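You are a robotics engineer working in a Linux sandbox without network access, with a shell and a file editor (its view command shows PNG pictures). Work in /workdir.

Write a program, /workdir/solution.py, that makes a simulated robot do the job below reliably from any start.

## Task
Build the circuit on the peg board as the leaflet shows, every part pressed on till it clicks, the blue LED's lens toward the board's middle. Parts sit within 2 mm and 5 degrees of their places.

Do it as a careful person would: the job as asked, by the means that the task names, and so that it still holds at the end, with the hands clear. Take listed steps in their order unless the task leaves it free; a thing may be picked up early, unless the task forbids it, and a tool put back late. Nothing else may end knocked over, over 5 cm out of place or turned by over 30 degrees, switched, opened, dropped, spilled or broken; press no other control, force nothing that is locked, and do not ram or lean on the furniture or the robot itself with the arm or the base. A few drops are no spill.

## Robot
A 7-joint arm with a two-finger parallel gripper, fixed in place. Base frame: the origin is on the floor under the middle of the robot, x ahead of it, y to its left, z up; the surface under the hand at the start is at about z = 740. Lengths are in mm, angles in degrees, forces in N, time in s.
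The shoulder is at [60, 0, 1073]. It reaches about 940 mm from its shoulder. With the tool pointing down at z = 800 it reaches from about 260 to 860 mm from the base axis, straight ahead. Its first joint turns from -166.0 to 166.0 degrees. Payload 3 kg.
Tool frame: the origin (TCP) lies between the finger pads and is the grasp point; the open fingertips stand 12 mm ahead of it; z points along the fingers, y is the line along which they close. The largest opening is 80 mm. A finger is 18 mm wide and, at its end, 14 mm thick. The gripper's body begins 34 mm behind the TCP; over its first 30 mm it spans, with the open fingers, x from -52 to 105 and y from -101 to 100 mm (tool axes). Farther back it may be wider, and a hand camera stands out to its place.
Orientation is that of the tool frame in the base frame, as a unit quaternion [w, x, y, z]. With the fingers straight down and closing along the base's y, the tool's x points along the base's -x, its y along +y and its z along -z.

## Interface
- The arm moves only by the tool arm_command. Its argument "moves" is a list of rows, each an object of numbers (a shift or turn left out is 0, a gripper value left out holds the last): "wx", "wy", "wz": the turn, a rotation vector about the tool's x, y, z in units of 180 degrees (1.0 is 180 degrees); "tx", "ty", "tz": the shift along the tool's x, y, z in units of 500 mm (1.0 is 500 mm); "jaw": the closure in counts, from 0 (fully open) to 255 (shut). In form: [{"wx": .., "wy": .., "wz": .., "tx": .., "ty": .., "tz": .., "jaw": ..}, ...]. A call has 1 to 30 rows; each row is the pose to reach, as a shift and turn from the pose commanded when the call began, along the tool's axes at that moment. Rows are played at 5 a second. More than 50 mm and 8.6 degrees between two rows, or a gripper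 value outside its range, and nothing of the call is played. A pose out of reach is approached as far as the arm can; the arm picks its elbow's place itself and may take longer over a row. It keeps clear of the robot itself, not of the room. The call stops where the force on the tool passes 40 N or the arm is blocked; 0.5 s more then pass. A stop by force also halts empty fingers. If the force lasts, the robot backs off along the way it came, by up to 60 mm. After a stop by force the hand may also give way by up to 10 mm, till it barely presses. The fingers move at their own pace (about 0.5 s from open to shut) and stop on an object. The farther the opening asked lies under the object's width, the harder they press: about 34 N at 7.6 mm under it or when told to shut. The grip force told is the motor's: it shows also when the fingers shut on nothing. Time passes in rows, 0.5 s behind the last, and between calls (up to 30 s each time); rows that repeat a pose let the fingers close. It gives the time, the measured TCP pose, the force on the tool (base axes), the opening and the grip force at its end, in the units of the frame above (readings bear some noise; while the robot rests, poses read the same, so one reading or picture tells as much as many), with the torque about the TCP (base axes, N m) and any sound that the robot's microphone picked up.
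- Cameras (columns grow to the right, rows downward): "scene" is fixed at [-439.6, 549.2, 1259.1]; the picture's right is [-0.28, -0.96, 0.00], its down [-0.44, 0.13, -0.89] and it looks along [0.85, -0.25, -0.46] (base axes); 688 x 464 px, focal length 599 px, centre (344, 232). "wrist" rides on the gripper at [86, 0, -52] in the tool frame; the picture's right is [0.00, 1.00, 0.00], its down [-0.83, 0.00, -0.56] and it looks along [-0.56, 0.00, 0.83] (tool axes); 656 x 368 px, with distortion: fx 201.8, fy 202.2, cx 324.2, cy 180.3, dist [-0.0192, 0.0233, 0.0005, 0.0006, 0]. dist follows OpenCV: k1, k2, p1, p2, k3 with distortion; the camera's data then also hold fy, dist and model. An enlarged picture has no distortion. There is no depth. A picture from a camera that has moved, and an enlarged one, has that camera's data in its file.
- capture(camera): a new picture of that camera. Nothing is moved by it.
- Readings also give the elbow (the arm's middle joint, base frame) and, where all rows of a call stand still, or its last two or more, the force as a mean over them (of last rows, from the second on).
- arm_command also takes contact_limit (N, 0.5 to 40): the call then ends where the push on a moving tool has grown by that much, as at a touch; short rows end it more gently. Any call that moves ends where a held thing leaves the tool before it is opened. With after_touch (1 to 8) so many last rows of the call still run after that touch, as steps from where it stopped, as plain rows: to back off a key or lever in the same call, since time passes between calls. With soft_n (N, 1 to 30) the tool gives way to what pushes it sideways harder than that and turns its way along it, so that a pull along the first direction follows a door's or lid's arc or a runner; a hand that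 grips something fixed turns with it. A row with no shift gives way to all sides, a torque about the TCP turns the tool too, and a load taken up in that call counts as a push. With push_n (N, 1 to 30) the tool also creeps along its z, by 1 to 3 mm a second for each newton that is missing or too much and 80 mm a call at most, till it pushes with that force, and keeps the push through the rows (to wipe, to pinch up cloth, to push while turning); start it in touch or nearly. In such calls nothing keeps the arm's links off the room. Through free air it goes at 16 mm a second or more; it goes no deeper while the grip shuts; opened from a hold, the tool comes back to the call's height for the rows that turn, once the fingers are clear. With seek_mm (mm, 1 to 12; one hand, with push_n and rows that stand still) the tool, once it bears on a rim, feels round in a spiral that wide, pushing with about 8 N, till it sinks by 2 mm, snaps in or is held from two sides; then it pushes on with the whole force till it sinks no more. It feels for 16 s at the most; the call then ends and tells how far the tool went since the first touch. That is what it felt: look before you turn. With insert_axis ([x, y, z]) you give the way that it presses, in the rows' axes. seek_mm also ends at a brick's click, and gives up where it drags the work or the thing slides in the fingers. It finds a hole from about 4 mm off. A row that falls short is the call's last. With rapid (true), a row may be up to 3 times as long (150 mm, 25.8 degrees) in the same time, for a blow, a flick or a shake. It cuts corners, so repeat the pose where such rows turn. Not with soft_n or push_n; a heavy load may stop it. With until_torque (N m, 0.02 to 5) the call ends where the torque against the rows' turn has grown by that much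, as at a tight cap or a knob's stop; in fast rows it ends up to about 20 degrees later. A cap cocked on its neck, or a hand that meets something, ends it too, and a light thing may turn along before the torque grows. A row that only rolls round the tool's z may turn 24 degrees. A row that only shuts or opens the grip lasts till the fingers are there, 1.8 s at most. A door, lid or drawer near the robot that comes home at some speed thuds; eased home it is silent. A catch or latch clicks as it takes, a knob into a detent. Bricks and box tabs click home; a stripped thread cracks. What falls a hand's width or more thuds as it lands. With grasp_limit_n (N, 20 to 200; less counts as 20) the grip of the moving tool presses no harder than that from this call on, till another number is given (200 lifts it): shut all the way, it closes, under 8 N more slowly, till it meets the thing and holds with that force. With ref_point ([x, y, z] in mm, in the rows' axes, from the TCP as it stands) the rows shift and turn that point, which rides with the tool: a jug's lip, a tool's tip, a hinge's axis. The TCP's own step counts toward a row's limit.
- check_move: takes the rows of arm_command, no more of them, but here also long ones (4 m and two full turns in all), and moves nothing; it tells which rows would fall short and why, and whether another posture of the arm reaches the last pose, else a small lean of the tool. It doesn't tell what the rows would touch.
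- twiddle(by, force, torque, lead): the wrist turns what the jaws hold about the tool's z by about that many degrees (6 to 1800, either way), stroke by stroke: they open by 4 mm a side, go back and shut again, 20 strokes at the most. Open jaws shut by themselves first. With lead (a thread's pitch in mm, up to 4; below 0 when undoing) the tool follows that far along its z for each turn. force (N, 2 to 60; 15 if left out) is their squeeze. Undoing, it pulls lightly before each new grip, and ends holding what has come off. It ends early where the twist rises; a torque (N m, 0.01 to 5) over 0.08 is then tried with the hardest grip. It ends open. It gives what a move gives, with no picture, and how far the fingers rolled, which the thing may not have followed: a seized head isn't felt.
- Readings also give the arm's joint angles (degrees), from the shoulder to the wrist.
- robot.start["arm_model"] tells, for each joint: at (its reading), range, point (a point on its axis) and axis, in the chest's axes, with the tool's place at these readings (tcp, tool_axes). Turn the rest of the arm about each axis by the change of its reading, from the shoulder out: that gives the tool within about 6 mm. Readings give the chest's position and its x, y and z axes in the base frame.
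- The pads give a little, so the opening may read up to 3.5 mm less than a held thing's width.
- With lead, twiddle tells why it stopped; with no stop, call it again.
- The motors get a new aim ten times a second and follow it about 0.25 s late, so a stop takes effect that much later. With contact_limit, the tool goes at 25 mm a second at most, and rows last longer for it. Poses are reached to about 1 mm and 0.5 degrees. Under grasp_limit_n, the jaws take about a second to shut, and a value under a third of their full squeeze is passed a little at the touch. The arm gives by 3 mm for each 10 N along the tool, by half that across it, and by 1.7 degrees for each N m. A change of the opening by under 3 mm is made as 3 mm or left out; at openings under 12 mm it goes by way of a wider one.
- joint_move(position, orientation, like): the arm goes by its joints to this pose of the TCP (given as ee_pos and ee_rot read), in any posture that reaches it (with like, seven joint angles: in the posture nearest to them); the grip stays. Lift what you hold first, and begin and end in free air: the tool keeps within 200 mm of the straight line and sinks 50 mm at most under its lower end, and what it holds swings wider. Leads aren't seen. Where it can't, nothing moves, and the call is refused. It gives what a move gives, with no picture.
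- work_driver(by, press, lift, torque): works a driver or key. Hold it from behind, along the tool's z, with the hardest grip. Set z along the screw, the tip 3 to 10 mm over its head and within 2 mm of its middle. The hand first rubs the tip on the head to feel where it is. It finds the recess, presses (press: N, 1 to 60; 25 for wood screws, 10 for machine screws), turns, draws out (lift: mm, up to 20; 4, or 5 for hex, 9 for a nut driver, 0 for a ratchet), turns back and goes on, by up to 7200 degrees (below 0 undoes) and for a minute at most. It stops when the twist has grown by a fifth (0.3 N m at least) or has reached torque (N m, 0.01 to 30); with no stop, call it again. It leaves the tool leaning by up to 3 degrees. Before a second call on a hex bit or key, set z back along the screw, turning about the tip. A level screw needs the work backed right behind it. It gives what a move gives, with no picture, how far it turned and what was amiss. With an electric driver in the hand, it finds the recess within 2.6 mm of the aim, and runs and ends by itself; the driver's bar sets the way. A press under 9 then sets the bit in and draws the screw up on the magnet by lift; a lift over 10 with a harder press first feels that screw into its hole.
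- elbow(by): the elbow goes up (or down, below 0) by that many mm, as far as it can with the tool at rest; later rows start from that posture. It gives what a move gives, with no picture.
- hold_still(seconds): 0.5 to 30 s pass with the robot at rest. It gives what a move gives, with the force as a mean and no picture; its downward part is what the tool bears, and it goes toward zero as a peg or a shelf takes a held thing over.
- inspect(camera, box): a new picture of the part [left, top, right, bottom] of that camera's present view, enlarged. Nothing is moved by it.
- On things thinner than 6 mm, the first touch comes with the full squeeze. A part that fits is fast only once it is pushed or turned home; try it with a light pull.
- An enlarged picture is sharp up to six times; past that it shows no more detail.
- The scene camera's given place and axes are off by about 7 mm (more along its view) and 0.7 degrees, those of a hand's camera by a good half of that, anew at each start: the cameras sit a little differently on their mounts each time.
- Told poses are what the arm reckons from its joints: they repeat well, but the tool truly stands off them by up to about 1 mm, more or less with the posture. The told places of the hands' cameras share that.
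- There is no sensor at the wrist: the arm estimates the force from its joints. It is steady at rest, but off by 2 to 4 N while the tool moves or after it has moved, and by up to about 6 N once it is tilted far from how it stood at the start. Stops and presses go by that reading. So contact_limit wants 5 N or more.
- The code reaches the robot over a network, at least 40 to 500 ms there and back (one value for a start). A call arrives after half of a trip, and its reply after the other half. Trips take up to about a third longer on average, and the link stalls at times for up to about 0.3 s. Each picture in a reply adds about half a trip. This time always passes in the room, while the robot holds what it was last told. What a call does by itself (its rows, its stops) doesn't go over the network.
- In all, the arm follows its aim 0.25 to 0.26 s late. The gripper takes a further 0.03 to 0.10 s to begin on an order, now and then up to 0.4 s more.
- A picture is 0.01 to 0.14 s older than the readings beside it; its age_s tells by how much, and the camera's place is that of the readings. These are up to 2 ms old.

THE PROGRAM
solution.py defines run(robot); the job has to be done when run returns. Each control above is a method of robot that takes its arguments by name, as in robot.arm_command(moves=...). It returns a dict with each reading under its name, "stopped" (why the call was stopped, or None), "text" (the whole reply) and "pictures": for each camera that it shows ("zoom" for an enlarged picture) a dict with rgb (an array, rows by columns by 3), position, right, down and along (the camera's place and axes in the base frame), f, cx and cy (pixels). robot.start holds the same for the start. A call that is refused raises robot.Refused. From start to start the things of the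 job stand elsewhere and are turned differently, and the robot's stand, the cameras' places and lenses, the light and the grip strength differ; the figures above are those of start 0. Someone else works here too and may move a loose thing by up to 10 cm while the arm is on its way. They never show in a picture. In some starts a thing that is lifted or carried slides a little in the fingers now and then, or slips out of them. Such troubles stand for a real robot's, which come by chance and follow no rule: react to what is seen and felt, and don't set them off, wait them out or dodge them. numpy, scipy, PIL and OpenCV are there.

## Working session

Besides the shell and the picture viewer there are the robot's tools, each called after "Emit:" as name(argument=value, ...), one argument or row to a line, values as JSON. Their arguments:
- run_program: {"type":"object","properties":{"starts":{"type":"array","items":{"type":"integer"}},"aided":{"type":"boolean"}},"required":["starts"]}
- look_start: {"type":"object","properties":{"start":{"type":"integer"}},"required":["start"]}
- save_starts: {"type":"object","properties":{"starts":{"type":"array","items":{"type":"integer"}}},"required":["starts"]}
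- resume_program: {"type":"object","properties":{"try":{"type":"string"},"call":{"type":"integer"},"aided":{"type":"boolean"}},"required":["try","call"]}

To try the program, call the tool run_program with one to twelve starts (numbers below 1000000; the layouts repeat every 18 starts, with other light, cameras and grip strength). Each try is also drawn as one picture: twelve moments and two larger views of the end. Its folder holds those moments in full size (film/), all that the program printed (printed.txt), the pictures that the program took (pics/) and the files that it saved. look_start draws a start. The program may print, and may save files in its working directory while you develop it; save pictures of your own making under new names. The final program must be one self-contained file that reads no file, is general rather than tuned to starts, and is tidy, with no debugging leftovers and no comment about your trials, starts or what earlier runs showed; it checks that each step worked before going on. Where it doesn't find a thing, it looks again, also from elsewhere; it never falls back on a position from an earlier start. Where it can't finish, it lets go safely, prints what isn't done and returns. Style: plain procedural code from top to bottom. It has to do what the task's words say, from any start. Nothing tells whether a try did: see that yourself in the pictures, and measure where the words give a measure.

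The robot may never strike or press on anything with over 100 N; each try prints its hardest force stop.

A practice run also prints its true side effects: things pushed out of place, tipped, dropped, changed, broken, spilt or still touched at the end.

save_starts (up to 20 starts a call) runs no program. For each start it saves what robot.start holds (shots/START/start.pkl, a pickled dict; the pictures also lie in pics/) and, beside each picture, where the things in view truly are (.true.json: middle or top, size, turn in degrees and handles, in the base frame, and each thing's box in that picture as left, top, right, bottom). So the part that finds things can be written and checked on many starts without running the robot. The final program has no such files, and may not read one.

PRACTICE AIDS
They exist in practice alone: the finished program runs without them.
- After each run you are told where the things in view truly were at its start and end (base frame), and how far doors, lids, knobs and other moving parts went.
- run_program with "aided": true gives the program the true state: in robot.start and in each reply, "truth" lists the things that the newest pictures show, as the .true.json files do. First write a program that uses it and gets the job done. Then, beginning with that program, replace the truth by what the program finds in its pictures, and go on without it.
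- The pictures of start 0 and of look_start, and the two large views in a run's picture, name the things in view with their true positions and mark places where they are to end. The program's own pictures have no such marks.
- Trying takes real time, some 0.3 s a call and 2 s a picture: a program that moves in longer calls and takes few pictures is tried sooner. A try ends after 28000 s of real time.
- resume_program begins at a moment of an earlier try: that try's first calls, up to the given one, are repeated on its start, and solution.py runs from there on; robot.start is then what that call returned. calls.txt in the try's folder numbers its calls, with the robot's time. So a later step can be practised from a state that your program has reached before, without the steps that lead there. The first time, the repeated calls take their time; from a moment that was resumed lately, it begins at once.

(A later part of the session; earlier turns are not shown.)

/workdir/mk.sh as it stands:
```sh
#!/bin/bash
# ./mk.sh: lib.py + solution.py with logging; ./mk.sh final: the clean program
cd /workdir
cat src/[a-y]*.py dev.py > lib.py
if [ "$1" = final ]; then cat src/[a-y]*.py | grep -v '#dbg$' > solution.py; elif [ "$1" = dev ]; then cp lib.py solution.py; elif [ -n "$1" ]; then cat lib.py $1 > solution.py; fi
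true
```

```bash
cd /workdir && cat src/j_plan.py src/k_act.py
```

```text
# ---------------------------------------------------------------- planning grips

HOVER = 28.0  # how far short of a grip the tool stops to look


def obstacles(job, but=None):
    others = [part for part in job.loose if part is not but]
    return scenery(job) + (job.clutter + job.strays if job.doubt < 3 else []) + solids_of(others) + solids_of(job.done, job.board)


def has_room(job, T, opening, solids, least=0.8):
    """Whether the hand can come to T along its fingers, and leave it upward, among the solids."""
    return (all(clearance(fingers(P, opening) + placed(P, BODY), solids, least) >= least
                for P in (T, lift(9) @ T, T @ lift(-HOVER)))
            and clearance(placed(T, BODY), solids, 3) >= 3
            and all(reachable(job, P) for P in (T, lift(50) @ T, T @ lift(-HOVER))))


def opening_for(job, part, hold, T, solids):
    """The widest handy opening with which the hand has room to take the part at T, or None."""
    own = solids_of([part])
    for spare in (9, 4.5):
        opening = min(80, hold.width + spare)
        if has_room(job, T, opening, solids) and clearance(fingers(T, opening) + placed(T, BODY), own, 1) > 0.7:
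            closed = fingers(T, hold.width + 2.5)
            return opening if clearance(closed, own, 1) > -0.2 else None
    return None


def squared(held, hold):
    """A part's pose in the tool's frame once the pads have centred and squared it."""
    across, centre = held[:3, :3] @ hold.axis, apply(held, hold.centre)
    spin = np.degrees(np.cross(across, (0, np.sign(across[1]), 0)))
    return step(np.r_[centre * (1, 0, 1), spin]) @ pose(-centre) @ held


def twisting(job, *poses):
    return np.abs(np.diff([lean_and_twist(job, T)[1] for T in poses])).sum()


def distrust(job, T):
    """An extra cost for tool poses like those that have failed."""
    return 4 * sum(norm(T[:3, 3] - F[:3, 3]) < 5 and norm(unstep(inv(F) @ T)[3:]) < 12 for F in job.failed)


def plan_direct(job, place):
    """A grip across a loose part that takes it straight to the place, or None."""
    options, fallen = [], solids_of([part for part in job.loose if on_board(job, part)]) + job.strays * (job.doubt < 3)
    if fallen and clearance(solids_of([place], job.board), fallen) < 1:
        return None
    for part in [part for part in job.loose if part.kind is place.kind and tilt_of(part.pose) < 20]:
        roll = np.degrees(np.arcsin(part.pose[2, 1]))
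        flips = (0,) if part.kind in (BATTERY, LED) else (0, 180)
        holds = [hold for hold in part.kind.holds if hold.cost < 1.5]
        for hold, side, flip, depth in product(holds, (90, -90), flips, (8.9, 9.6)):
            level = part.pose @ pose(hold.centre) @ turn("x", -roll * (abs(roll) < 5) * hold.axis[1])
            T = level @ turn("z", heading(hold.axis) + side) @ DOWN @ lift(-depth)
            seat = place.pose @ turn("z", flip)
            there = job.board @ seat @ inv(squared(inv(T) @ part.pose, hold))
            cost = 2 * hold.cost + 2 * (depth - 8.9) + twisting(job, aim_of(job), T, there) / 150 + distrust(job, T)
            cost += 0.1 * max(0, (inv(part.pose) @ T)[1, 0] * part.kind.middle)
            if distrust(job, T) < 8:
                options.append(SimpleNamespace(part=part, kind=part.kind, hold=hold, tool=T, seat=seat, there=there, cost=cost))
    for grip in sorted(options, key=lambda grip: grip.cost):
        solids = obstacles(job, grip.part)
        grip.opening = opening_for(job, grip.part, grip.hold, grip.tool, solids)
        if grip.opening and has_room(job, grip.there, grip.hold.width + 5, solids):
            return grip
    return None


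def footprint(kind, T):
    """The corners of a part that is let go at T, before and after it has tipped face up about the lowest of them."""
    points = apply(T, kind.corners)
    foot = points[np.argmin(points[:, 2])]
    return np.vstack([points, apply(step(np.r_[foot, tilt_of(T) * unit(np.cross(T[:3, 2], (0, 0, 1)))]), points - foot)])


def uprighted(kind, held, T, opening):
    """The best way to stand a held part on level ground: its cost, and the tool's pose over the origin."""
    part = T @ held
    tilt, axis, steepest = tilt_of(part), unit(np.cross(part[:3, 2], (0, 0, 1))), 97
    if kind is SIX and tilt > 125:  # too long to be rolled over between its ends, it is tipped end over end
        axis, steepest = T[:3, 1] * np.sign(np.cross(part[:3, 3] - T[:3, 3], (0, 0, -1)) @ T[:3, 1]), 66
    angles = np.linspace(0, tilt, 2 + int(tilt / 3))
    turns = Rotation.from_rotvec(np.outer(angles, axis), degrees=True).as_matrix() @ T[:3, :3]
    ups = turns[:, 2].T
    tips = np.vstack([s.corners for s in fingers(np.eye(4), opening)])
    foot = (apply(held, kind.corners) @ ups).min(0) - 0.5
    body = (np.vstack([s.corners for s in BODY]) @ ups).min(0) - 3.5 - 80 * np.maximum(0, ups[2] + 0.5)
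    low = np.min([foot, (tips @ ups).min(0) - 1, body], 0)
    left, drop, top_heavy = np.degrees(np.arccos(np.clip(held[:3, 2] @ ups, -1, 1))), foot - low, kind in (LAMP, MOTOR)
    cost = np.where(left > 25, 15 + 0.1 * (tilt + angles if top_heavy else left), (0.3 if top_heavy else 0.05) * left)
    cost += 0.7 * drop + 100 * (drop > (2 if top_heavy else 7)) + 2 * (1 + ups[2])
    cost += 0 if top_heavy else 4 * np.clip(left - steepest, 0, 5)  # it would fall on its back
    best = np.argmin(cost)
    middle = footprint(kind, pose(rotation=turns[best]) @ held).mean(0)
    return cost[best], pose((-middle[0], -middle[1], -low[best]), turns[best])


def plan_transfer(job, parts):
    """The best grip of any sort for taking one of these parts to a free spot, or None."""
    options = []
    for part in parts:
        for hold in part.kind.holds:
            across = part.pose[:3, :3] @ hold.axis
            rise = np.degrees(np.arcsin(across[2]))
            askews = [askew for askew in {0, round(rise / 2), round(rise)} if abs(askew) < 26 > abs(rise - askew)]
            for askew, side, lean, aside, depth in product(askews, (1, -1), (-34, -27, -20, -10, 0, 10, 20, 30, 38, 44, 50),
                                                           (0, 3, -3, 5.5, -5.5), (5, 8.9, 10, 11)):
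                cost = (hold.cost + abs(askew) / 8 + abs(rise - askew) / 12 + abs(lean) / 15 + abs(aside) / 5
                        + 1.5 * max(0, depth - 8.5))
                shape = (heading(side * across) - 90, side * (rise - askew), lean, aside,
                         depth - hold.width / 2 * np.sin(np.radians(abs(askew))))
                options.append((cost, part, hold, shape))
    best, solids = None, {id(part): obstacles(job, part) for part in parts}
    for cost, part, hold, (twist, roll, lean, aside, depth) in sorted(options, key=lambda option: option[0]):
        if best and cost > best.cost:
            break
        T = (pose(apply(part.pose, hold.centre)) @ turn("z", twist) @ turn("x", roll) @ DOWN @ turn("y", lean)
             @ pose((-aside, 0, -depth)))
        if apply(T, prism(rectangle(8.2, hold.width / 2 + 16), 12))[:, 2].min() < job.table + 0.8:
            continue
        cost += uprighted(part.kind, squared(inv(T) @ part.pose, hold), T, hold.width + 8)[0] + distrust(job, T)
        if cost < (best.cost if best else 100):
            opening = opening_for(job, part, hold, T, solids[id(part)])
            if opening:
                best = SimpleNamespace(part=part, kind=part.kind, hold=hold, tool=T, opening=opening, cost=cost)
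    return best


def plan_landing(job, kind, held, opening, scale=0.25):
    """The tool's pose for setting the held part down on a near, free and level spot, or None."""
    here, solids = aim_of(job), obstacles(job)
    upright = uprighted(kind, held, here, opening)[1]
    taken = plan_mask(job, solids[len(job.grounds):], scale) | plan_mask(job, job.tall, scale, 80)
    spots, rooms = [], []
    for k, ground in enumerate(job.grounds):
        if kind.size[1] < 7 or vivid(job, ground):
            free = plan_mask(job, [ground.solid], scale) & ~taken
            free &= ~plan_mask(job, [mat.solid for mat in job.grounds[k + 1:]], scale)
            room = cv2.distanceTransform(np.uint8(free), cv2.DIST_L2, 5) / scale
            wide = (room > 30) & (np.indices(room.shape) % 4 == 0).all(0)
            for spot, space in zip(on_plan(job, wide, scale), room[wide]):
                if 380 < radius(job, spot) < 720:
                    spots.append((norm(spot - here[:3, 3]) - 6 * min(space, 75), pose((*spot[:2], ground.top)), room))
    for least, (_, spot, room) in product((28, 16), sorted(spots, key=lambda s: s[0])[:150]):
        poses = [spot @ turn("z", angle) @ upright for angle in range(0, 360, 30)]
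        for T in sorted(poses, key=lambda T: twisting(job, here, T)):
            at = (apply(inv(job.plan), footprint(kind, T @ held))[:, :2] + SPAN) * scale
            if sample(room, at[None]).min() > least and not distrust(job, T) and has_room(job, T, opening, solids, 0.5):
                return T
    return None


def room_over(job, board, place):
    """How far the hand stays from the leaflet and the walls as it presses a part on at this place."""
    return clearance(placed(board @ place.pose @ lift(7) @ DOWN, BODY[:1]), job.tall, 20)


def plan_shift(job):
    """The least shift of the board that leaves the hand room over all open places, or None."""
    others = [mat.solid for mat in job.grounds[1:]] + job.tall + solids_of(job.loose) + job.clutter
    for least, length in product((12, 5), (8, 16, 24, 32, 40)):
        for angle in sorted(range(-180, 180, 15), key=abs):
            shift = pose(apply(turn("z", angle), -length * job.plan[:3, 1]))
            board = placed(shift @ job.board, BOARD.solids)
            if (all(room_over(job, shift @ job.board, place) > least for place in job.todo) and clearance(board, others) > 1
                    and outside(job.grounds[0].solid, board[0].corners * (1, 1, 0) + (0, 0, job.table - 10)).max() < 15):
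                return shift
    return None


# ---------------------------------------------------------------- handling the parts

LYING = (0.1, 0.1, 30, 30, 30, 0.1)  # the stiffness of a thing that can only slide on the table


def holding(job):
    return max(0.8, job.load.hold.width - 4.5) < job.reading["opening"] < job.load.hold.width + 3.5


def rise(job):
    """Draws the tool back along its fingers, and up to its height for travelling."""
    start = aim_of(job)
    if start[2, 3] < job.table + OVER - 1:
        back = start if job.load else start @ lift(-HOVER)
        top = lift(max(0, job.table + OVER - back[2, 3])) @ back
        play(job, line(job, start, back, 10) + line(job, back, top, 20) + [top])


def let_go(job):
    set_jaws(job, min(80, max(job.reading["opening"], job.load.hold.width) + 6))
    job.load = None
    rise(job)


def on_board(job, part):
    return (np.abs(apply(inv(job.board) @ part.pose, part.kind.corners)[:, :2]) < (153, 111)).all(1).any()


def sight_part(job, part):
    """A loose part's pose as seen from close by, or None if it no longer lies there."""
    view = look(job, apply(part.pose, 1.25 * part.kind.corners))
    mark_things(job, view)
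    for model in (part.kind, part.kind.print):
        T = fit([view], model, part.pose, (4, 2, 1, 0.6), LYING, np.eye(4))[0]
        agreed, sought = agreement([view], model, T, 1)
        share = agreed / max(sought, 1)  #dbg
        note("hover", round(share, 2), unstep(inv(part.pose) @ T)[[0, 1, 5]], pic=(view, model, T) if share < 0.7 else None)  #dbg
        if agreed > 0.55 * sought and norm(T[:3, 3] - part.pose[:3, 3]) < (1.5 if on_board(job, part) else 4):
            return T
    return part.pose if on_board(job, part) or job.doubt > 2 else None


def reach_in(job, T):
    """Brings the open fingers to T, minding what they touch. True if they got there."""
    if settle(job, T @ lift(-14)) and move(job, T, stride=7, contact_limit=10):
        settle(job, T)
    if norm(tool_pose(job)[:3, 3] - T[:3, 3]) > 1.5: note("descent failed", str(job.reading["stopped"])[:30], unstep(inv(T) @ tool_pose(job)), job.miss, np.round(job.reading["joint angles"]))  #dbg
    return norm(tool_pose(job)[:3, 3] - T[:3, 3]) < 2.2


def pick(job, grip):
    """Takes the part as planned if it still lies there, and lifts it."""
    part = grip.part
    job.loose = [other for other in job.loose if other is not part]
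    job.failed.append(grip.tool)
    T = sight_part(job, part) if travel(job, grip.tool @ lift(-HOVER), grip.opening) else None
    if T is None or not reach_in(job, T @ inv(part.pose) @ grip.tool):
        return False
    job.load, grip.held = grip, squared(inv(tool_pose(job)) @ T, grip.hold)
    set_jaws(job, 0, grasp_limit_n=60)
    note("gripped", job.reading["opening"], job.reading["gripper_force"], grip.held[:3, 3])  #dbg
    if holding(job):
        rise(job)
    if holding(job) and tool_pose(job)[2, 3] > job.table + OVER - 20:
        job.failed.pop()
        return True
    note("lift failed", job.reading["stopped"], job.reading["opening"])  #dbg
    let_go(job)
    return False


def set_down(job):
    """Sets the held part down on a free spot, as upright as it can be, and looks how it lies. False if it got lost."""
    kind, held = job.load.kind, job.load.held
    for spare in (2, 1, 0):
        T = plan_landing(job, kind, held, min(80, job.load.hold.width + 6)) if spare else None
        T = job.load.tool if T is None else T
        note("landing", (T @ held)[:3, 3], "tilt", round(tilt_of(T @ held)), "lean", round(180 - tilt_of(T)))  #dbg
        if travel(job, lift(14) @ T) or not holding(job):
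            break
        job.failed.append(T)
    arrived = holding(job)
    if arrived:
        move(job, T, stride=3, contact_limit=8)
    note("set down", arrived, str(job.reading["stopped"])[:50], job.reading["opening"], unstep(inv(T) @ tool_pose(job))[:3], np.round(job.reading["joint angles"]))  #dbg
    let_go(job)
    if arrived:
        known, patch = len(job.loose), prism(footprint(kind, T @ held)[:, :2], job.table)
        views = scan(job, (patch.min(0) + patch.max(0)) / 2 + (0, 0, 10), np.full(2, max(kind.size) + 25))
        if len(job.loose) == known:
            hunt(job, views, patch)
    return arrived


def sight_load(job):
    """Measures how the part sits in the fingers. False if it has slid too far to be pressed on."""
    kind, held = job.load.kind, job.load.held
    view = look(job, apply(tool_pose(job) @ held, np.clip(1.3 * kind.corners, -55, 55)), past_load=False)

    def tried(x, z, pitch, stiffness):
        start = view.tool @ pose((x, 0, z)) @ pose(held[:3, 3]) @ turn("y", pitch) @ pose(-held[:3, 3]) @ held
        return fit([view], kind.print, start, (3, 2, 1, 0.6), (0.1, 2, 1.5 * stiffness, 0.3, 5 * stiffness, 3), view.tool)

    T, share = tried(0, -0.5, 0, 1)
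    if share < 0.8:
        slid = max((tried(*start, 0.3) for start in product((0, 3, -3, 6, -6), (-2, 2), (0, 6, -6))), key=lambda f: f[1])
        note("  slid?", round(share, 2), round(slid[1], 2))  #dbg
        T, share = slid if slid[1] > share + 0.1 else (T, share)
    now = inv(view.tool) @ T
    note("  in hand", round(share, 2), (now - held)[:3, 3], unstep(now @ inv(held))[3:], pic=(view, kind.print, T) if share < 0.8 else None)  #dbg
    if share < 0.55:
        return False
    across, sockets = now[:3, :3] @ job.load.hold.axis, apply(now, (0, 0, -PLATE))
    roll, pitch = np.degrees(np.arctan(across[2] / across[1])), unstep(now @ inv(held))[4]
    job.load.held = pose(sockets) @ turn("x", -np.clip(roll, -3, 3)) @ pose(-sockets) @ now  # the studs forgive that much
    return abs(pitch) < 4 and abs(roll) < 11


def press(job, T, force=31.0):
    """Presses straight down with the force from T, where the part would be home, and lets up. True if it snapped."""
    job.heard = ""
    if not settle(job, lift(3.5) @ T):
        return False
    T, outward = lift(-3.5) @ aim_of(job), unit((T[:3, 3] - job.shoulder)[:2])

    def lowered(depths):
        """The arm leans outward as it presses, which aiming inward makes up for."""
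        return [pose(np.r_[-0.22 * max(depth, 0) * outward, -depth]) @ T for depth in depths]

    depth, goal = -3.5, force / 3
    for _ in range(4):
        depths = [*np.arange(depth + 1, 1.5, 1.0), *np.arange(max(depth + 1.5, 2), goal, 1.5)]
        through = play(job, lowered(depths + [goal] * 3), pressing=True)
        missing = force - job.reading["ft_force"][2]
        note("press", round(goal, 1), job.heard, str(job.reading["stopped"])[:30], job.reading["ft_force"], (tool_pose(job) - T)[2, 3].round(1))  #dbg
        if "snap" in job.heard or missing < 3 or job.load and not holding(job):
            break
        depth, goal = (goal, min(19, goal + missing / 2)) if through else (0, goal)
    play(job, lowered([min(goal, 3), 0, 0] if through else [0, 0]), pressing=True)
    return "snap" in job.heard


def press_ends(job, kind, seat):
    """Presses a seated part on with a fingertip on each of its ends."""
    ways = [seat @ lift(12.5) @ turn("z", side) @ DOWN for side in (90, -90)]
    T = min(ways, key=lambda T: twisting(job, aim_of(job), T))
    snapped = travel(job, lift(12) @ T, min(70, 2 * kind.studs[-1] - 14)) and press(job, T)
    rise(job)
    return snapped


def bring_over(job):
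    """Brings the held part close over its place, following the board if that is moved. Gives the place's pose, or None."""
    for _ in range(3):
        T = job.board @ job.load.seat @ inv(job.load.held)
        if not has_room(job, lift(1.5) @ T, job.load.hold.width + 5, obstacles(job), 0):
            note("no room there")  #dbg
            return None
        if not (travel(job, lift(job.table + OVER - T[2, 3]) @ T) and holding(job)):
            return None
        high = sight_board(job, [look(job, [T[:3, 3]], 1)])
        if high is not None:
            T = high @ job.load.seat @ inv(job.load.held)
            if not (move(job, lift(9) @ T, stride=20) and holding(job)):
                note("lowering failed", str(job.reading["stopped"])[:40], job.miss)  #dbg
                return None
            low = sight_board(job, [look(job, [T[:3, 3]], 1)])
            if low is not None:
                return high @ step(unstep(inv(high) @ low) / 2) @ job.load.seat
        if not follow_board(job):
            return None
    return None


def press_on(job):
    """Carries the held part to its place and presses it on. False if it is still loose, in the hand or not."""
    kind = job.load.kind
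    for offset in (0, 1.2, -1.2):
        seat = bring_over(job)
        if seat is None or not sight_load(job):
            break
        T = seat @ inv(job.load.held) @ pose((offset, 0, 0))
        if not has_room(job, T, job.load.hold.width + 5, solids_of(job.done, job.board) + job.tall, 0):
            note("no room as held")  #dbg
            break
        if kind is BATTERY:  # it cannot be held over its studs
            press(job, T, 7)
            let_go(job)
            if press_ends(job, kind, seat):
                return True
            job.loose.append(SimpleNamespace(kind=kind, pose=lift(1) @ seat))
            return False
        if press(job, T):
            note("  truth", (inv(tool_pose(job)) @ seat - job.load.held)[:3, 3])  #dbg
            let_go(job)
            return True
    rise(job)
    return False


def shift_board(job):
    """Draws the board clear of the leaflet, by a link that is fast on it."""
    shift = plan_shift(job)
    note("== shift board", shift if shift is None else shift[:3, 3])  #dbg
    links = [place for place in job.done if place.kind in (TWO, THREE, SIX) and shift is not None]
    for place, side in product(sorted(links, key=lambda place: norm(place.pose[:2, 3])), (0, 180)):
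        grip = place.pose @ turn("z", side) @ DOWN @ lift(-7.5)
        solids = scenery(job) + solids_of([other for other in job.done if other is not place], job.board)
        if has_room(job, job.board @ grip, 20, solids) and travel(job, lift(HOVER) @ job.board @ grip, 20):
            board = sight_board(job, [look(job, [job.board[:3, 3]], 1)])
            if board is None or not reach_in(job, board @ grip):
                return False
            set_jaws(job, 0)
            move(job, shift @ aim_of(job), stride=3, contact_limit=20)
            note("shifted", job.reading["stopped"], job.reading["ft_force"], job.reading["opening"])  #dbg
            job.board = pose((tool_pose(job) - board @ grip)[:3, 3] * (1, 1, 0)) @ job.board
            set_jaws(job, 20)
            rise(job)
            job.reference = look_over_board(job)
            return True
    return False
```

```bash
cd /workdir && cat src/y_job.py dev.py odd.py
```

```text
# ---------------------------------------------------------------- the job


def new_job(robot):
    start = robot.start
    model = {key: np.array(value) for key, value in start["arm_model"].items()}
    chest = np.array(start["chest position"])
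    return SimpleNamespace(robot=robot, reading=start, aim=told_pose(start), shift=np.zeros(3), heard="",
                           correction=np.eye(4), arm_model=model, chest=chest, shoulder=chest + (60, 0, 0),
                           table=TABLE, reached={}, loose=[], clutter=[], strays=[], load=None, todo=places_of_circuit(), done=[],
                           failed=[], doubt=0, dice=np.random.default_rng(0))


def prepare(job):
    """Finds the board, calibrates the hand camera on it, and takes stock of the table."""
    for _ in range(3):
        found = find_board(job)
        if not found:
            return False
        job.board, view = found
        if calibrate(job, view):
            break
    else:
        return False
    facing = azimuth(job, job.board[:3, 3])
    job.plan = pose((*job.board[:2, 3], job.table)) @ turn("z", facing - 90)
    twist = (heading(job.board[:3, 1]) - facing + 60) % 180 - 60
    target = job.board[:3, 3] - apply(turn("z", facing + twist), (40, 0, 0))
    job.perches = [inv(job.board) @ camera_at(job, target, 270, twist, 10, aside) for aside in (60, -60)]
    take_stock(job)
    job.reference = look_over_board(job)
    return True


def take_stock(job):
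    """Finds the leaflet, the mats and the loose parts on the table."""
    views = look_over_table(job)
    if sight_board(job, views[:4]) is None and follow_board(job):
        views = look_over_table(job)
    job.leaflet = find_leaflet(job, views)
    job.grounds = find_grounds(job, views)
    job.tall = [job.leaflet] + find_walls(job)
    survey(job, views)
    if any(lacking(job, place.kind) < 0 for place in job.todo):
        note("excess", {p.kind.name: lacking(job, p.kind) for p in job.todo if lacking(job, p.kind)})  #dbg
        survey(job, views)
    note("stock", len(job.loose), "of", len(job.todo), "clutter", len(job.clutter), "grounds", len(job.grounds), "lacking", {p.kind.name: lacking(job, p.kind) for p in job.todo if lacking(job, p.kind)})  #dbg


def search_board(job, scale=0.5):
    """Finds the parts that lie loose on the board or on its rim; what else has changed there is kept clear of."""
    job.loose, job.strays = [part for part in job.loose if not on_board(job, part)], []
    views = look_over_board(job, 50)
    if not (views and job.reference):
        return
    note("search", _LOG["k"] - 1, "ref", job.reference[0].k)  #dbg
    for view, before in zip(views, job.reference):
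        mark_changes(job, view, before)
    frame, half = job.board @ lift(2), np.array((210, 170))
    shown = unexplained(views, solids_of(job.loose), frame, half, scale).max(0) > 0
    for blob in blobs_of(cv2.morphologyEx(np.uint8(shown), cv2.MORPH_CLOSE, square(14 * scale)), 150 * scale ** 2)[:4]:
        patch = np.c_[np.argwhere(blob)[:, ::-1] / scale - half, np.zeros(blob.sum())]
        if (np.abs(patch[:, :2]) < (150, 108)).all(1).any():
            patch = apply(frame, patch)
            reach = max(55, norm(patch - patch.mean(0), axis=1).max() + 15)
            if not hunt(job, look_from_two_sides(job, patch.mean(0) + (0, 0, 10), (reach, reach)), patch):
                job.strays.append(solid(patch, patch + (0, 0, 20)))
    note("searched board", [(p.kind.name, p.pose[:3, 3].round().tolist(), round(tilt_of(p.pose))) for p in job.loose if on_board(job, p)], "strays", len(job.strays))  #dbg


def shown_on(job, views, place):
    """Whether the views show the part at its place on the board."""
    model = SimpleNamespace(edges=place.kind.print.edges,
                            solids=place.kind.solids + solids_of(job.done, inv(place.pose)))
    T = job.board @ place.pose
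    found, share = fit(views, model, T, (2, 1, 0.6), (0.1, 0.1, 0.5, 3, 3, 0.1)) if views else (T, 0)
    error = unstep(inv(T) @ found)
    note("  check", round(share, 2), error[[0, 1, 2, 5]], place.name)  #dbg
    return share > 0.4 and norm(error[:2]) < 2 and abs(error[5]) < 3


def sits(job, views, place):
    """Whether the part sits at its place, by these views or else by closer ones."""
    middle = apply(job.board @ place.pose, (0, place.kind.middle, 0))
    return shown_on(job, views, place) or shown_on(job, look_from_two_sides(job, middle, (55, 55)), place)


def mount(job, place, grip):
    """Fetches a part and presses it on at its place."""
    if not (pick(job, grip) and press_on(job)):
        note("not placed", job.load and job.reading["opening"], str(job.reading["stopped"])[:60], tool_pose(job)[:3, 3].round())  #dbg
        if job.load and holding(job):
            set_down(job)
        job.load = None
        return False
    views, place.pose = look_over_board(job), grip.seat
    if not sits(job, views, place):
        return False
    job.done.append(place)
    job.todo = [other for other in job.todo if other is not place]
    if job.strays or any(on_board(job, part) for part in job.loose):
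        for before in job.reference:
            before.clear[covered(before, solids_of([place], before.board), 10)] = 0
    else:
        job.reference = views
    return True


def transfer(job, parts):
    """Lays one of these parts flat on a free spot. None if none of them can be gripped."""
    grip = plan_transfer(job, parts)
    if grip: note("== transfer", grip.kind.name, grip.part.pose[:3, 3].round(), "tilt", round(tilt_of(grip.part.pose)), grip.hold.axis, grip.hold.centre, grip.opening, "cost", round(grip.cost, 1), "lean", round(180 - tilt_of(grip.tool)))  #dbg
    return grip and pick(job, grip) and set_down(job)


def advance(job, places):
    """One step toward filling these places. False if it went wrong."""
    went = transfer(job, [part for part in job.loose if on_board(job, part)])
    if went is not None:
        return went
    for place in places:
        grip = plan_direct(job, place)
        if grip:
            note("== direct", place.name, grip.part.pose[:3, 3].round(), grip.hold.centre[0], grip.opening)  #dbg
            return mount(job, place, grip)
    if min(room_over(job, job.board, place) for place in places) < 4 and shift_board(job):
        return True
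    wanted = [part for part in job.loose if any(part.kind is place.kind for place in places)]
    in_the_way = [part for part in job.loose if part.kind is OVERTURNED or not any(part is other for other in wanted)
                  and (wanted or job.clutter) and clearance(solids_of([part]), solids_of(wanted) + job.clutter, 25) < 25]
    for parts in [[part] for part in wanted + in_the_way]:
        went = transfer(job, parts)
        if went is not None:
            return went
    note("== no plan", [place.name for place in places])  #dbg
    return False


def build(job):
    """Fills the places level by level; after a mishap it finds out again where everything is."""
    tries = 0
    while job.todo and tries < 14 and job.doubt < 8:
        tries, count = tries + 1, len(job.todo)
        if not advance(job, [place for place in job.todo if place.level == job.todo[0].level]):
            job.doubt += 1
            rise(job)
        if len(job.todo) < count:
            tries, job.doubt = 0, 0
        elif missing(job) or job.doubt > 1:
            search_board(job)
            if missing(job) or job.doubt > 1:
                take_stock(job)


def run(robot):
    job = new_job(robot)
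    try:
        if prepare(job):
            build(job)
            job.todo += [place for place in job.done if not sits(job, job.reference, place)]
    except robot.Refused as refusal:
        print(f"The robot refused a call: {refusal}")
        if job.load:
            set_down(job)
    move(job, lift(max(0, job.table + 250 - aim_of(job)[2, 3])) @ aim_of(job), 80)
    print("Not done: " + ", ".join(place.name for place in job.todo) if job.todo else "The circuit is built.")


import pickle as _pickle, time as _time
np.set_printoptions(precision=2, suppress=True, linewidth=200)
def pack(v):
    d = dict(vars(v)); d['image'] = cv2.imencode('.png', v.image[..., :3].astype(np.uint8))[1]; d['clear'] = np.packbits(v.clear > .5)
    return {k: d[k] for k in ('told', 'pose', 'f', 'image', 'centre', 'clear', 'tool', 'opening') if k in d}
def unpack(d):
    v = SimpleNamespace(**d); rgb = cv2.imdecode(v.image, 1); h, w = rgb.shape[:2]
    v.image = np.dstack([rgb, np.zeros((h, w))]).astype(np.float32); v.clear = np.unpackbits(v.clear)[:h*w].reshape(h, w).astype(np.float32); return v
def dump(name, obj): _pickle.dump(obj, open(name + '.pkl', 'wb'))
def bgr(v): return v.image[..., 2::-1].clip(0, 255).astype(np.uint8).copy()
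def overlay(v, model, T, im=None, col=(0, 255, 0), up=1):
    im = cv2.resize(bgr(v), None, fx=up, fy=up, interpolation=cv2.INTER_CUBIC) if im is None else im
    e = model.edges; eye = (inv(T) @ v.pose)[:3, 3]
    f = np.einsum("nij,nj->ni", e["faces"], eye - e["at"]); e = e[f.prod(1) < 0]
    e = e[~crossings(model.solids, e['at'], eye)[0]]
    for p in pixels(v, e['at'], T):
        if np.abs(p).max() < 3000: cv2.circle(im, tuple(int(round(16*((x+.5)*up-.5))) for x in p), 12, col, -1, cv2.LINE_AA, 4)
    return im
_LOG = dict(n=0, k=0, t0=_time.time())
def note(*a, pic=None):
    txt = ' '.join(str(np.round(x, 2)) if isinstance(x, np.ndarray) and x.dtype.kind == 'f' or isinstance(x, list) and x and all(isinstance(y, float) for y in x) else str(x) for x in a)
    if pic is not None:
        _LOG['n'] += 1; txt += f" [{_LOG['n']}]"
        cv2.imwrite(f"o{_LOG['n']:03d}.jpg", overlay(*pic))
    with open('log.txt', 'a') as f: f.write(f"{_time.time() - _LOG['t0']:.0f} {txt}\n")
_take_view = take_view
def take_view(job, middle, zoom, past_load=True):
    v = _take_view(job, middle, zoom, past_load); _LOG['k'] = v.k = _LOG.get('k', 0) + 1
    st = {k: getattr(job, k) for k in ('board', 'correction', 'table', 'plan', 'leaflet', 'grounds', 'white', 'clutter', 'tall', 'perches', 'failed', 'doubt', 'shift') if hasattr(job, k)}
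    st['loose'] = [(p.kind.name, p.pose) for p in job.loose]; st['done'] = [p.name for p in job.done]; st['seats'] = [p.pose for p in job.done]
    dump(f"v{_LOG['k']:03d}", dict(view=pack(v), state=st, n=_LOG['n'], time=job.reading['time']))
    return v

_identify = identify
def identify(job, views, frame, half, scale=0.5):
    n = len(job.loose); _identify(job, views, frame, half, scale)
    if _LOG['k']: open('scans.txt', 'a').write(repr((_LOG['k'] - len(views) + 1, len(views), frame.round(3).tolist(), [float(h) for h in half], [(p.kind.name, round(tilt_of(p.pose))) for p in job.loose[n:]])) + '\n')
import sys,re,glob
for tag in sys.argv[1:]:
  for d in sorted(glob.glob(f'runs/{tag}*'),key=lambda d:(d[:8],int(d.split('start')[1]))):
    if not glob.glob(f"{d}/log.txt"): print("#####",d,"no log"); continue
    txt=open(f'{d}/log.txt').read(); print('#####',d[5:],txt.split('\n')[-2].split()[0],'s',open(f'{d}/printed.txt').read()[-300:].strip())
    blocks=re.split(r'\n(?=\d+ == )',txt); last=None
    for b in blocks:
        L=[l for l in b.split('\n') if l]
        ck=re.search(r'check (\S+)',b)
        normal='== direct' in L[0] and not re.search(r'fail|not placed|travel|follow|slid\?|stock|no room|searched|STOP|hover 0\.[0-5]',b) and b.count('in hand')==1 and ck and float(ck[1])>.5
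        if normal: continue
        keep=[l for l in L if not re.search(r' board 0\.[6-9]| board 1\.0| gripped |calibrate 0\.[89]|calibrate 1|truth|set down True None| hover (0\.[6-9]|1\.0)|unwind|elbow|check (0\.[5-9]|1\.0)|press \S+ snap None',l)]
        t=' | '.join(re.sub(r'\s+',' ',l if i==0 else l.split(' ',1)[1]).replace('[ ','[').replace(' ]',']').replace('. ',' ').replace('.]',']').replace('-stud link','').replace('== ','') for i,l in enumerate(keep))
        if t: print(t[:600])
```

```bash
cd /workdir && ./mk.sh dev && python -c "import solution"
```

```text
(no output)
```

Emit:
run_program(
  starts=[36,37,38,39],
)

```text
start 36: the program ran to its end; ended at 2180 s after 1265 calls; force stops 2, the hardest at 40 N; side effects: none; picture: runs/030_start36/film.png
truly, at the start (base frame, mm): peg board middle [408.0, 313.0, 750.0], turned 54.0 degrees; battery block middle [268.0, 640.0, 757.0], turned -47.0 degrees; six-stud link middle [249.0, 557.0, 751.0], turned -47.0 degrees; six-stud link middle [217.0, 529.0, 751.0], turned -49.0 degrees; three-stud link middle [356.0, 514.0, 751.0], turned -131.0 degrees; three-stud link middle [195.0, 484.0, 751.0], turned 152.0 degrees; three-stud link middle [117.0, 513.0, 751.0], turned -50.0 degrees; two-stud link middle [147.0, 409.0, 751.0], turned -154.0 degrees; two-stud link middle [85.0, 495.0, 751.0], turned 140.0 degrees; two-stud link middle [120.0, 443.0, 751.0], turned 32.0 degrees; two-stud link middle [304.0, 575.0, 751.0], turned -1.0 degrees; slide switch module middle [675.0, 68.0, 751.0], turned -44.0 degrees; fuse module middle [617.0, -61.0, 748.0], turned -13.0 degrees; resistor module middle [565.0, 103.0, 751.0], turned -68.0 degrees; resistor module middle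 [637.0, 31.0, 751.0], turned -41.0 degrees; resistor module middle [604.0, 198.0, 749.0], turned -46.0 degrees
truly, at the end (base frame, mm): peg board middle [405.0, 313.0, 750.0], turned 53.0 degrees; battery block middle [351.0, 240.0, 768.0], turned 143.0 degrees; six-stud link middle [370.0, 408.0, 762.0], turned -126.0 degrees; six-stud link middle [505.0, 308.0, 762.0], turned -127.0 degrees; three-stud link middle [446.0, 369.0, 762.0], turned 143.0 degrees; three-stud link middle [413.0, 324.0, 762.0], turned 144.0 degrees; three-stud link middle [480.0, 414.0, 762.0], turned -36.0 degrees; two-stud link middle [329.0, 282.0, 770.0], turned 144.0 degrees; two-stud link middle [307.0, 298.0, 762.0], turned 144.0 degrees; two-stud link middle [397.0, 232.0, 770.0], turned -36.0 degrees; two-stud link middle [419.0, 215.0, 762.0], turned -36.0 degrees; slide switch module middle [312.0, 329.0, 770.0], turned -126.0 degrees; fuse module middle [447.0, 229.0, 770.0], turned 54.0 degrees; resistor module middle [401.0, 402.0, 770.0], turned -37.0 degrees; resistor module middle [368.0, 357.0, 770.0], turned -36.0 degrees; resistor module middle [525.0, 381.0, 770.0], turned -36.0 degrees
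The circuit is built.

start 37: the program ran to its end; ended at 1143 s after 903 calls; force stops 0; side effects: none; picture: runs/030_start37/film.png
truly, at the start (base frame, mm): peg board middle [540.0, 75.0, 750.0], turned -90.0 degrees; battery block middle [645.0, 436.0, 757.0], turned -6.0 degrees; six-stud link middle [557.0, 394.0, 751.0], turned -93.0 degrees; six-stud link middle [514.0, 397.0, 751.0], turned -95.0 degrees; three-stud link middle [476.0, 453.0, 751.0], turned -97.0 degrees; three-stud link middle [466.0, 349.0, 751.0], turned -99.0 degrees; three-stud link middle [433.0, 457.0, 751.0], turned -96.0 degrees; two-stud link middle [415.0, 391.0, 751.0], turned -167.0 degrees; two-stud link middle [390.0, 459.0, 751.0], turned -99.0 degrees; two-stud link middle [585.0, 282.0, 749.0], turned -110.0 degrees; two-stud link middle [665.0, 357.0, 751.0], turned -24.0 degrees; slide switch module middle [495.0, -330.0, 749.0], turned -145.0 degrees; fuse module middle [397.0, -292.0, 749.0], turned -144.0 degrees; resistor module middle [405.0, -136.0, 749.0], turned 108.0 degrees; resistor module middle [469.0, -166.0, 751.0], turned -74.0 degrees; resistor module middle [511.0, -243.0, 751.0], turned 10.0 degrees
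truly, at the end (base frame, mm): peg board middle [540.0, 75.0, 750.0], turned -90.0 degrees; battery block middle [540.0, 165.0, 768.0], turned 0.0 degrees; six-stud link middle [456.0, 19.0, 762.0], turned -90.0 degrees; six-stud link middle [624.0, 19.0, 762.0], turned -90.0 degrees; three-stud link middle [540.0, 5.0, 762.0], turned -180.0 degrees; three-stud link middle [540.0, 61.0, 762.0], turned -180.0 degrees; three-stud link middle [540.0, -51.0, 762.0], turned -179.0 degrees; two-stud link middle [610.0, 145.0, 762.0], turned -180.0 degrees; two-stud link middle [498.0, 145.0, 770.0], turned 180.0 degrees; two-stud link middle [582.0, 145.0, 770.0], turned 180.0 degrees; two-stud link middle [470.0, 145.0, 762.0], turned 0.0 degrees; slide switch module middle [624.0, 117.0, 770.0], turned -90.0 degrees; fuse module middle [456.0, 117.0, 770.0], turned 90.0 degrees; resistor module middle [484.0, -51.0, 770.0], turned -180.0 degrees; resistor module middle [596.0, 5.0, 770.0], turned 0.0 degrees; resistor module middle [596.0, 61.0, 770.0], turned 0.0 degrees
The circuit is built.

start 38: the program ran to its end; ended at 1084 s after 809 calls; force stops 0; side effects: none; picture: runs/030_start38/film.png
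truly, at the start (base frame, mm): peg board middle [372.0, 437.0, 750.0], turned -139.0 degrees; battery block middle [204.0, 760.0, 757.0], turned -39.0 degrees; six-stud link middle [197.0, 676.0, 751.0], turned -39.0 degrees; six-stud link middle [169.0, 643.0, 751.0], turned -41.0 degrees; three-stud link middle [102.0, 645.0, 751.0], turned -43.0 degrees; three-stud link middle [149.0, 563.0, 751.0], turned 173.0 degrees; three-stud link middle [300.0, 584.0, 745.0], turned -135.0 degrees; two-stud link middle [335.0, 663.0, 749.0], turned 157.0 degrees; two-stud link middle [74.0, 549.0, 751.0], turned -76.0 degrees; two-stud link middle [122.0, 513.0, 751.0], turned -45.0 degrees; two-stud link middle [295.0, 717.0, 751.0], turned 101.0 degrees; slide switch module middle [639.0, 174.0, 751.0], turned -44.0 degrees; fuse module middle [551.0, 83.0, 751.0], turned 141.0 degrees; resistor module middle [444.0, 230.0, 748.0], turned -48.0 degrees; resistor module middle [602.0, 137.0, 751.0], turned -41.0 degrees; resistor module middle [600.0, 288.0, 751.0], turned -42.0 degrees
truly, at the end (base frame, mm): peg board middle [371.0, 437.0, 750.0], turned -139.0 degrees; battery block middle [440.0, 495.0, 768.0], turned -50.0 degrees; six-stud link middle [274.0, 464.0, 762.0], turned 41.0 degrees; six-stud link middle [383.0, 336.0, 762.0], turned 41.0 degrees; three-stud link middle [275.0, 355.0, 762.0], turned -50.0 degrees; three-stud link middle [360.0, 427.0, 762.0], turned 130.0 degrees; three-stud link middle [318.0, 391.0, 762.0], turned -50.0 degrees; two-stud link middle [397.0, 514.0, 770.0], turned 130.0 degrees; two-stud link middle [379.0, 535.0, 762.0], turned -50.0 degrees; two-stud link middle [470.0, 429.0, 762.0], turned -50.0 degrees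; two-stud link middle [451.0, 450.0, 770.0], turned 130.0 degrees; slide switch module middle [457.0, 400.0, 770.0], turned 40.0 degrees; fuse module middle [348.0, 528.0, 770.0], turned -139.0 degrees; resistor module middle [397.0, 385.0, 770.0], turned -50.0 degrees; resistor module middle [239.0, 397.0, 770.0], turned -50.0 degrees; resistor module middle [354.0, 349.0, 770.0], turned -49.0 degrees
The circuit is built.

start 39: the program ran to its end; ended at 1103 s after 781 calls; force stops 0; side effects: none; picture: runs/030_start39/film.png
truly, at the start (base frame, mm): peg board middle [561.0, 32.0, 750.0], turned -89.0 degrees; battery block middle [634.0, 400.0, 757.0], turned 87.0 degrees; six-stud link middle [576.0, 368.0, 751.0], turned -87.0 degrees; six-stud link middle [526.0, 337.0, 751.0], turned -91.0 degrees; three-stud link middle [484.0, 389.0, 751.0], turned -93.0 degrees; three-stud link middle [504.0, 231.0, 751.0], turned 9.0 degrees; three-stud link middle [441.0, 390.0, 751.0], turned -92.0 degrees; two-stud link middle [432.0, 254.0, 751.0], turned 87.0 degrees; two-stud link middle [398.0, 389.0, 751.0], turned -95.0 degrees; two-stud link middle [399.0, 329.0, 751.0], turned 178.0 degrees; two-stud link middle [429.0, 300.0, 751.0], turned -178.0 degrees; slide switch module middle [550.0, -331.0, 751.0], turned -88.0 degrees; fuse module middle [415.0, -367.0, 749.0], turned -84.0 degrees; resistor module middle [417.0, -168.0, 749.0], turned -14.0 degrees; resistor module middle [501.0, -390.0, 748.0], turned 101.0 degrees; resistor module middle [602.0, -222.0, 751.0], turned -86.0 degrees
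truly, at the end (base frame, mm): peg board middle [561.0, 32.0, 750.0], turned -89.0 degrees; battery block middle [559.0, 123.0, 768.0], turned 1.0 degrees; six-stud link middle [478.0, -26.0, 762.0], turned -89.0 degrees; six-stud link middle [646.0, -22.0, 762.0], turned -89.0 degrees; three-stud link middle [562.0, -38.0, 762.0], turned -179.0 degrees; three-stud link middle [561.0, 18.0, 762.0], turned 1.0 degrees; three-stud link middle [563.0, -94.0, 762.0], turned -179.0 degrees; two-stud link middle [601.0, 103.0, 770.0], turned 1.0 degrees; two-stud link middle [489.0, 101.0, 762.0], turned -179.0 degrees; two-stud link middle [517.0, 101.0, 770.0], turned -179.0 degrees; two-stud link middle [629.0, 104.0, 762.0], turned -178.0 degrees; slide switch module middle [644.0, 76.0, 770.0], turned -89.0 degrees; fuse module middle [476.0, 72.0, 770.0], turned -88.0 degrees; resistor module middle [618.0, -37.0, 770.0], turned 1.0 degrees; resistor module middle [507.0, -95.0, 770.0], turned -179.0 degrees; resistor module middle [617.0, 19.0, 770.0], turned 1.0 degrees
The circuit is built.
```

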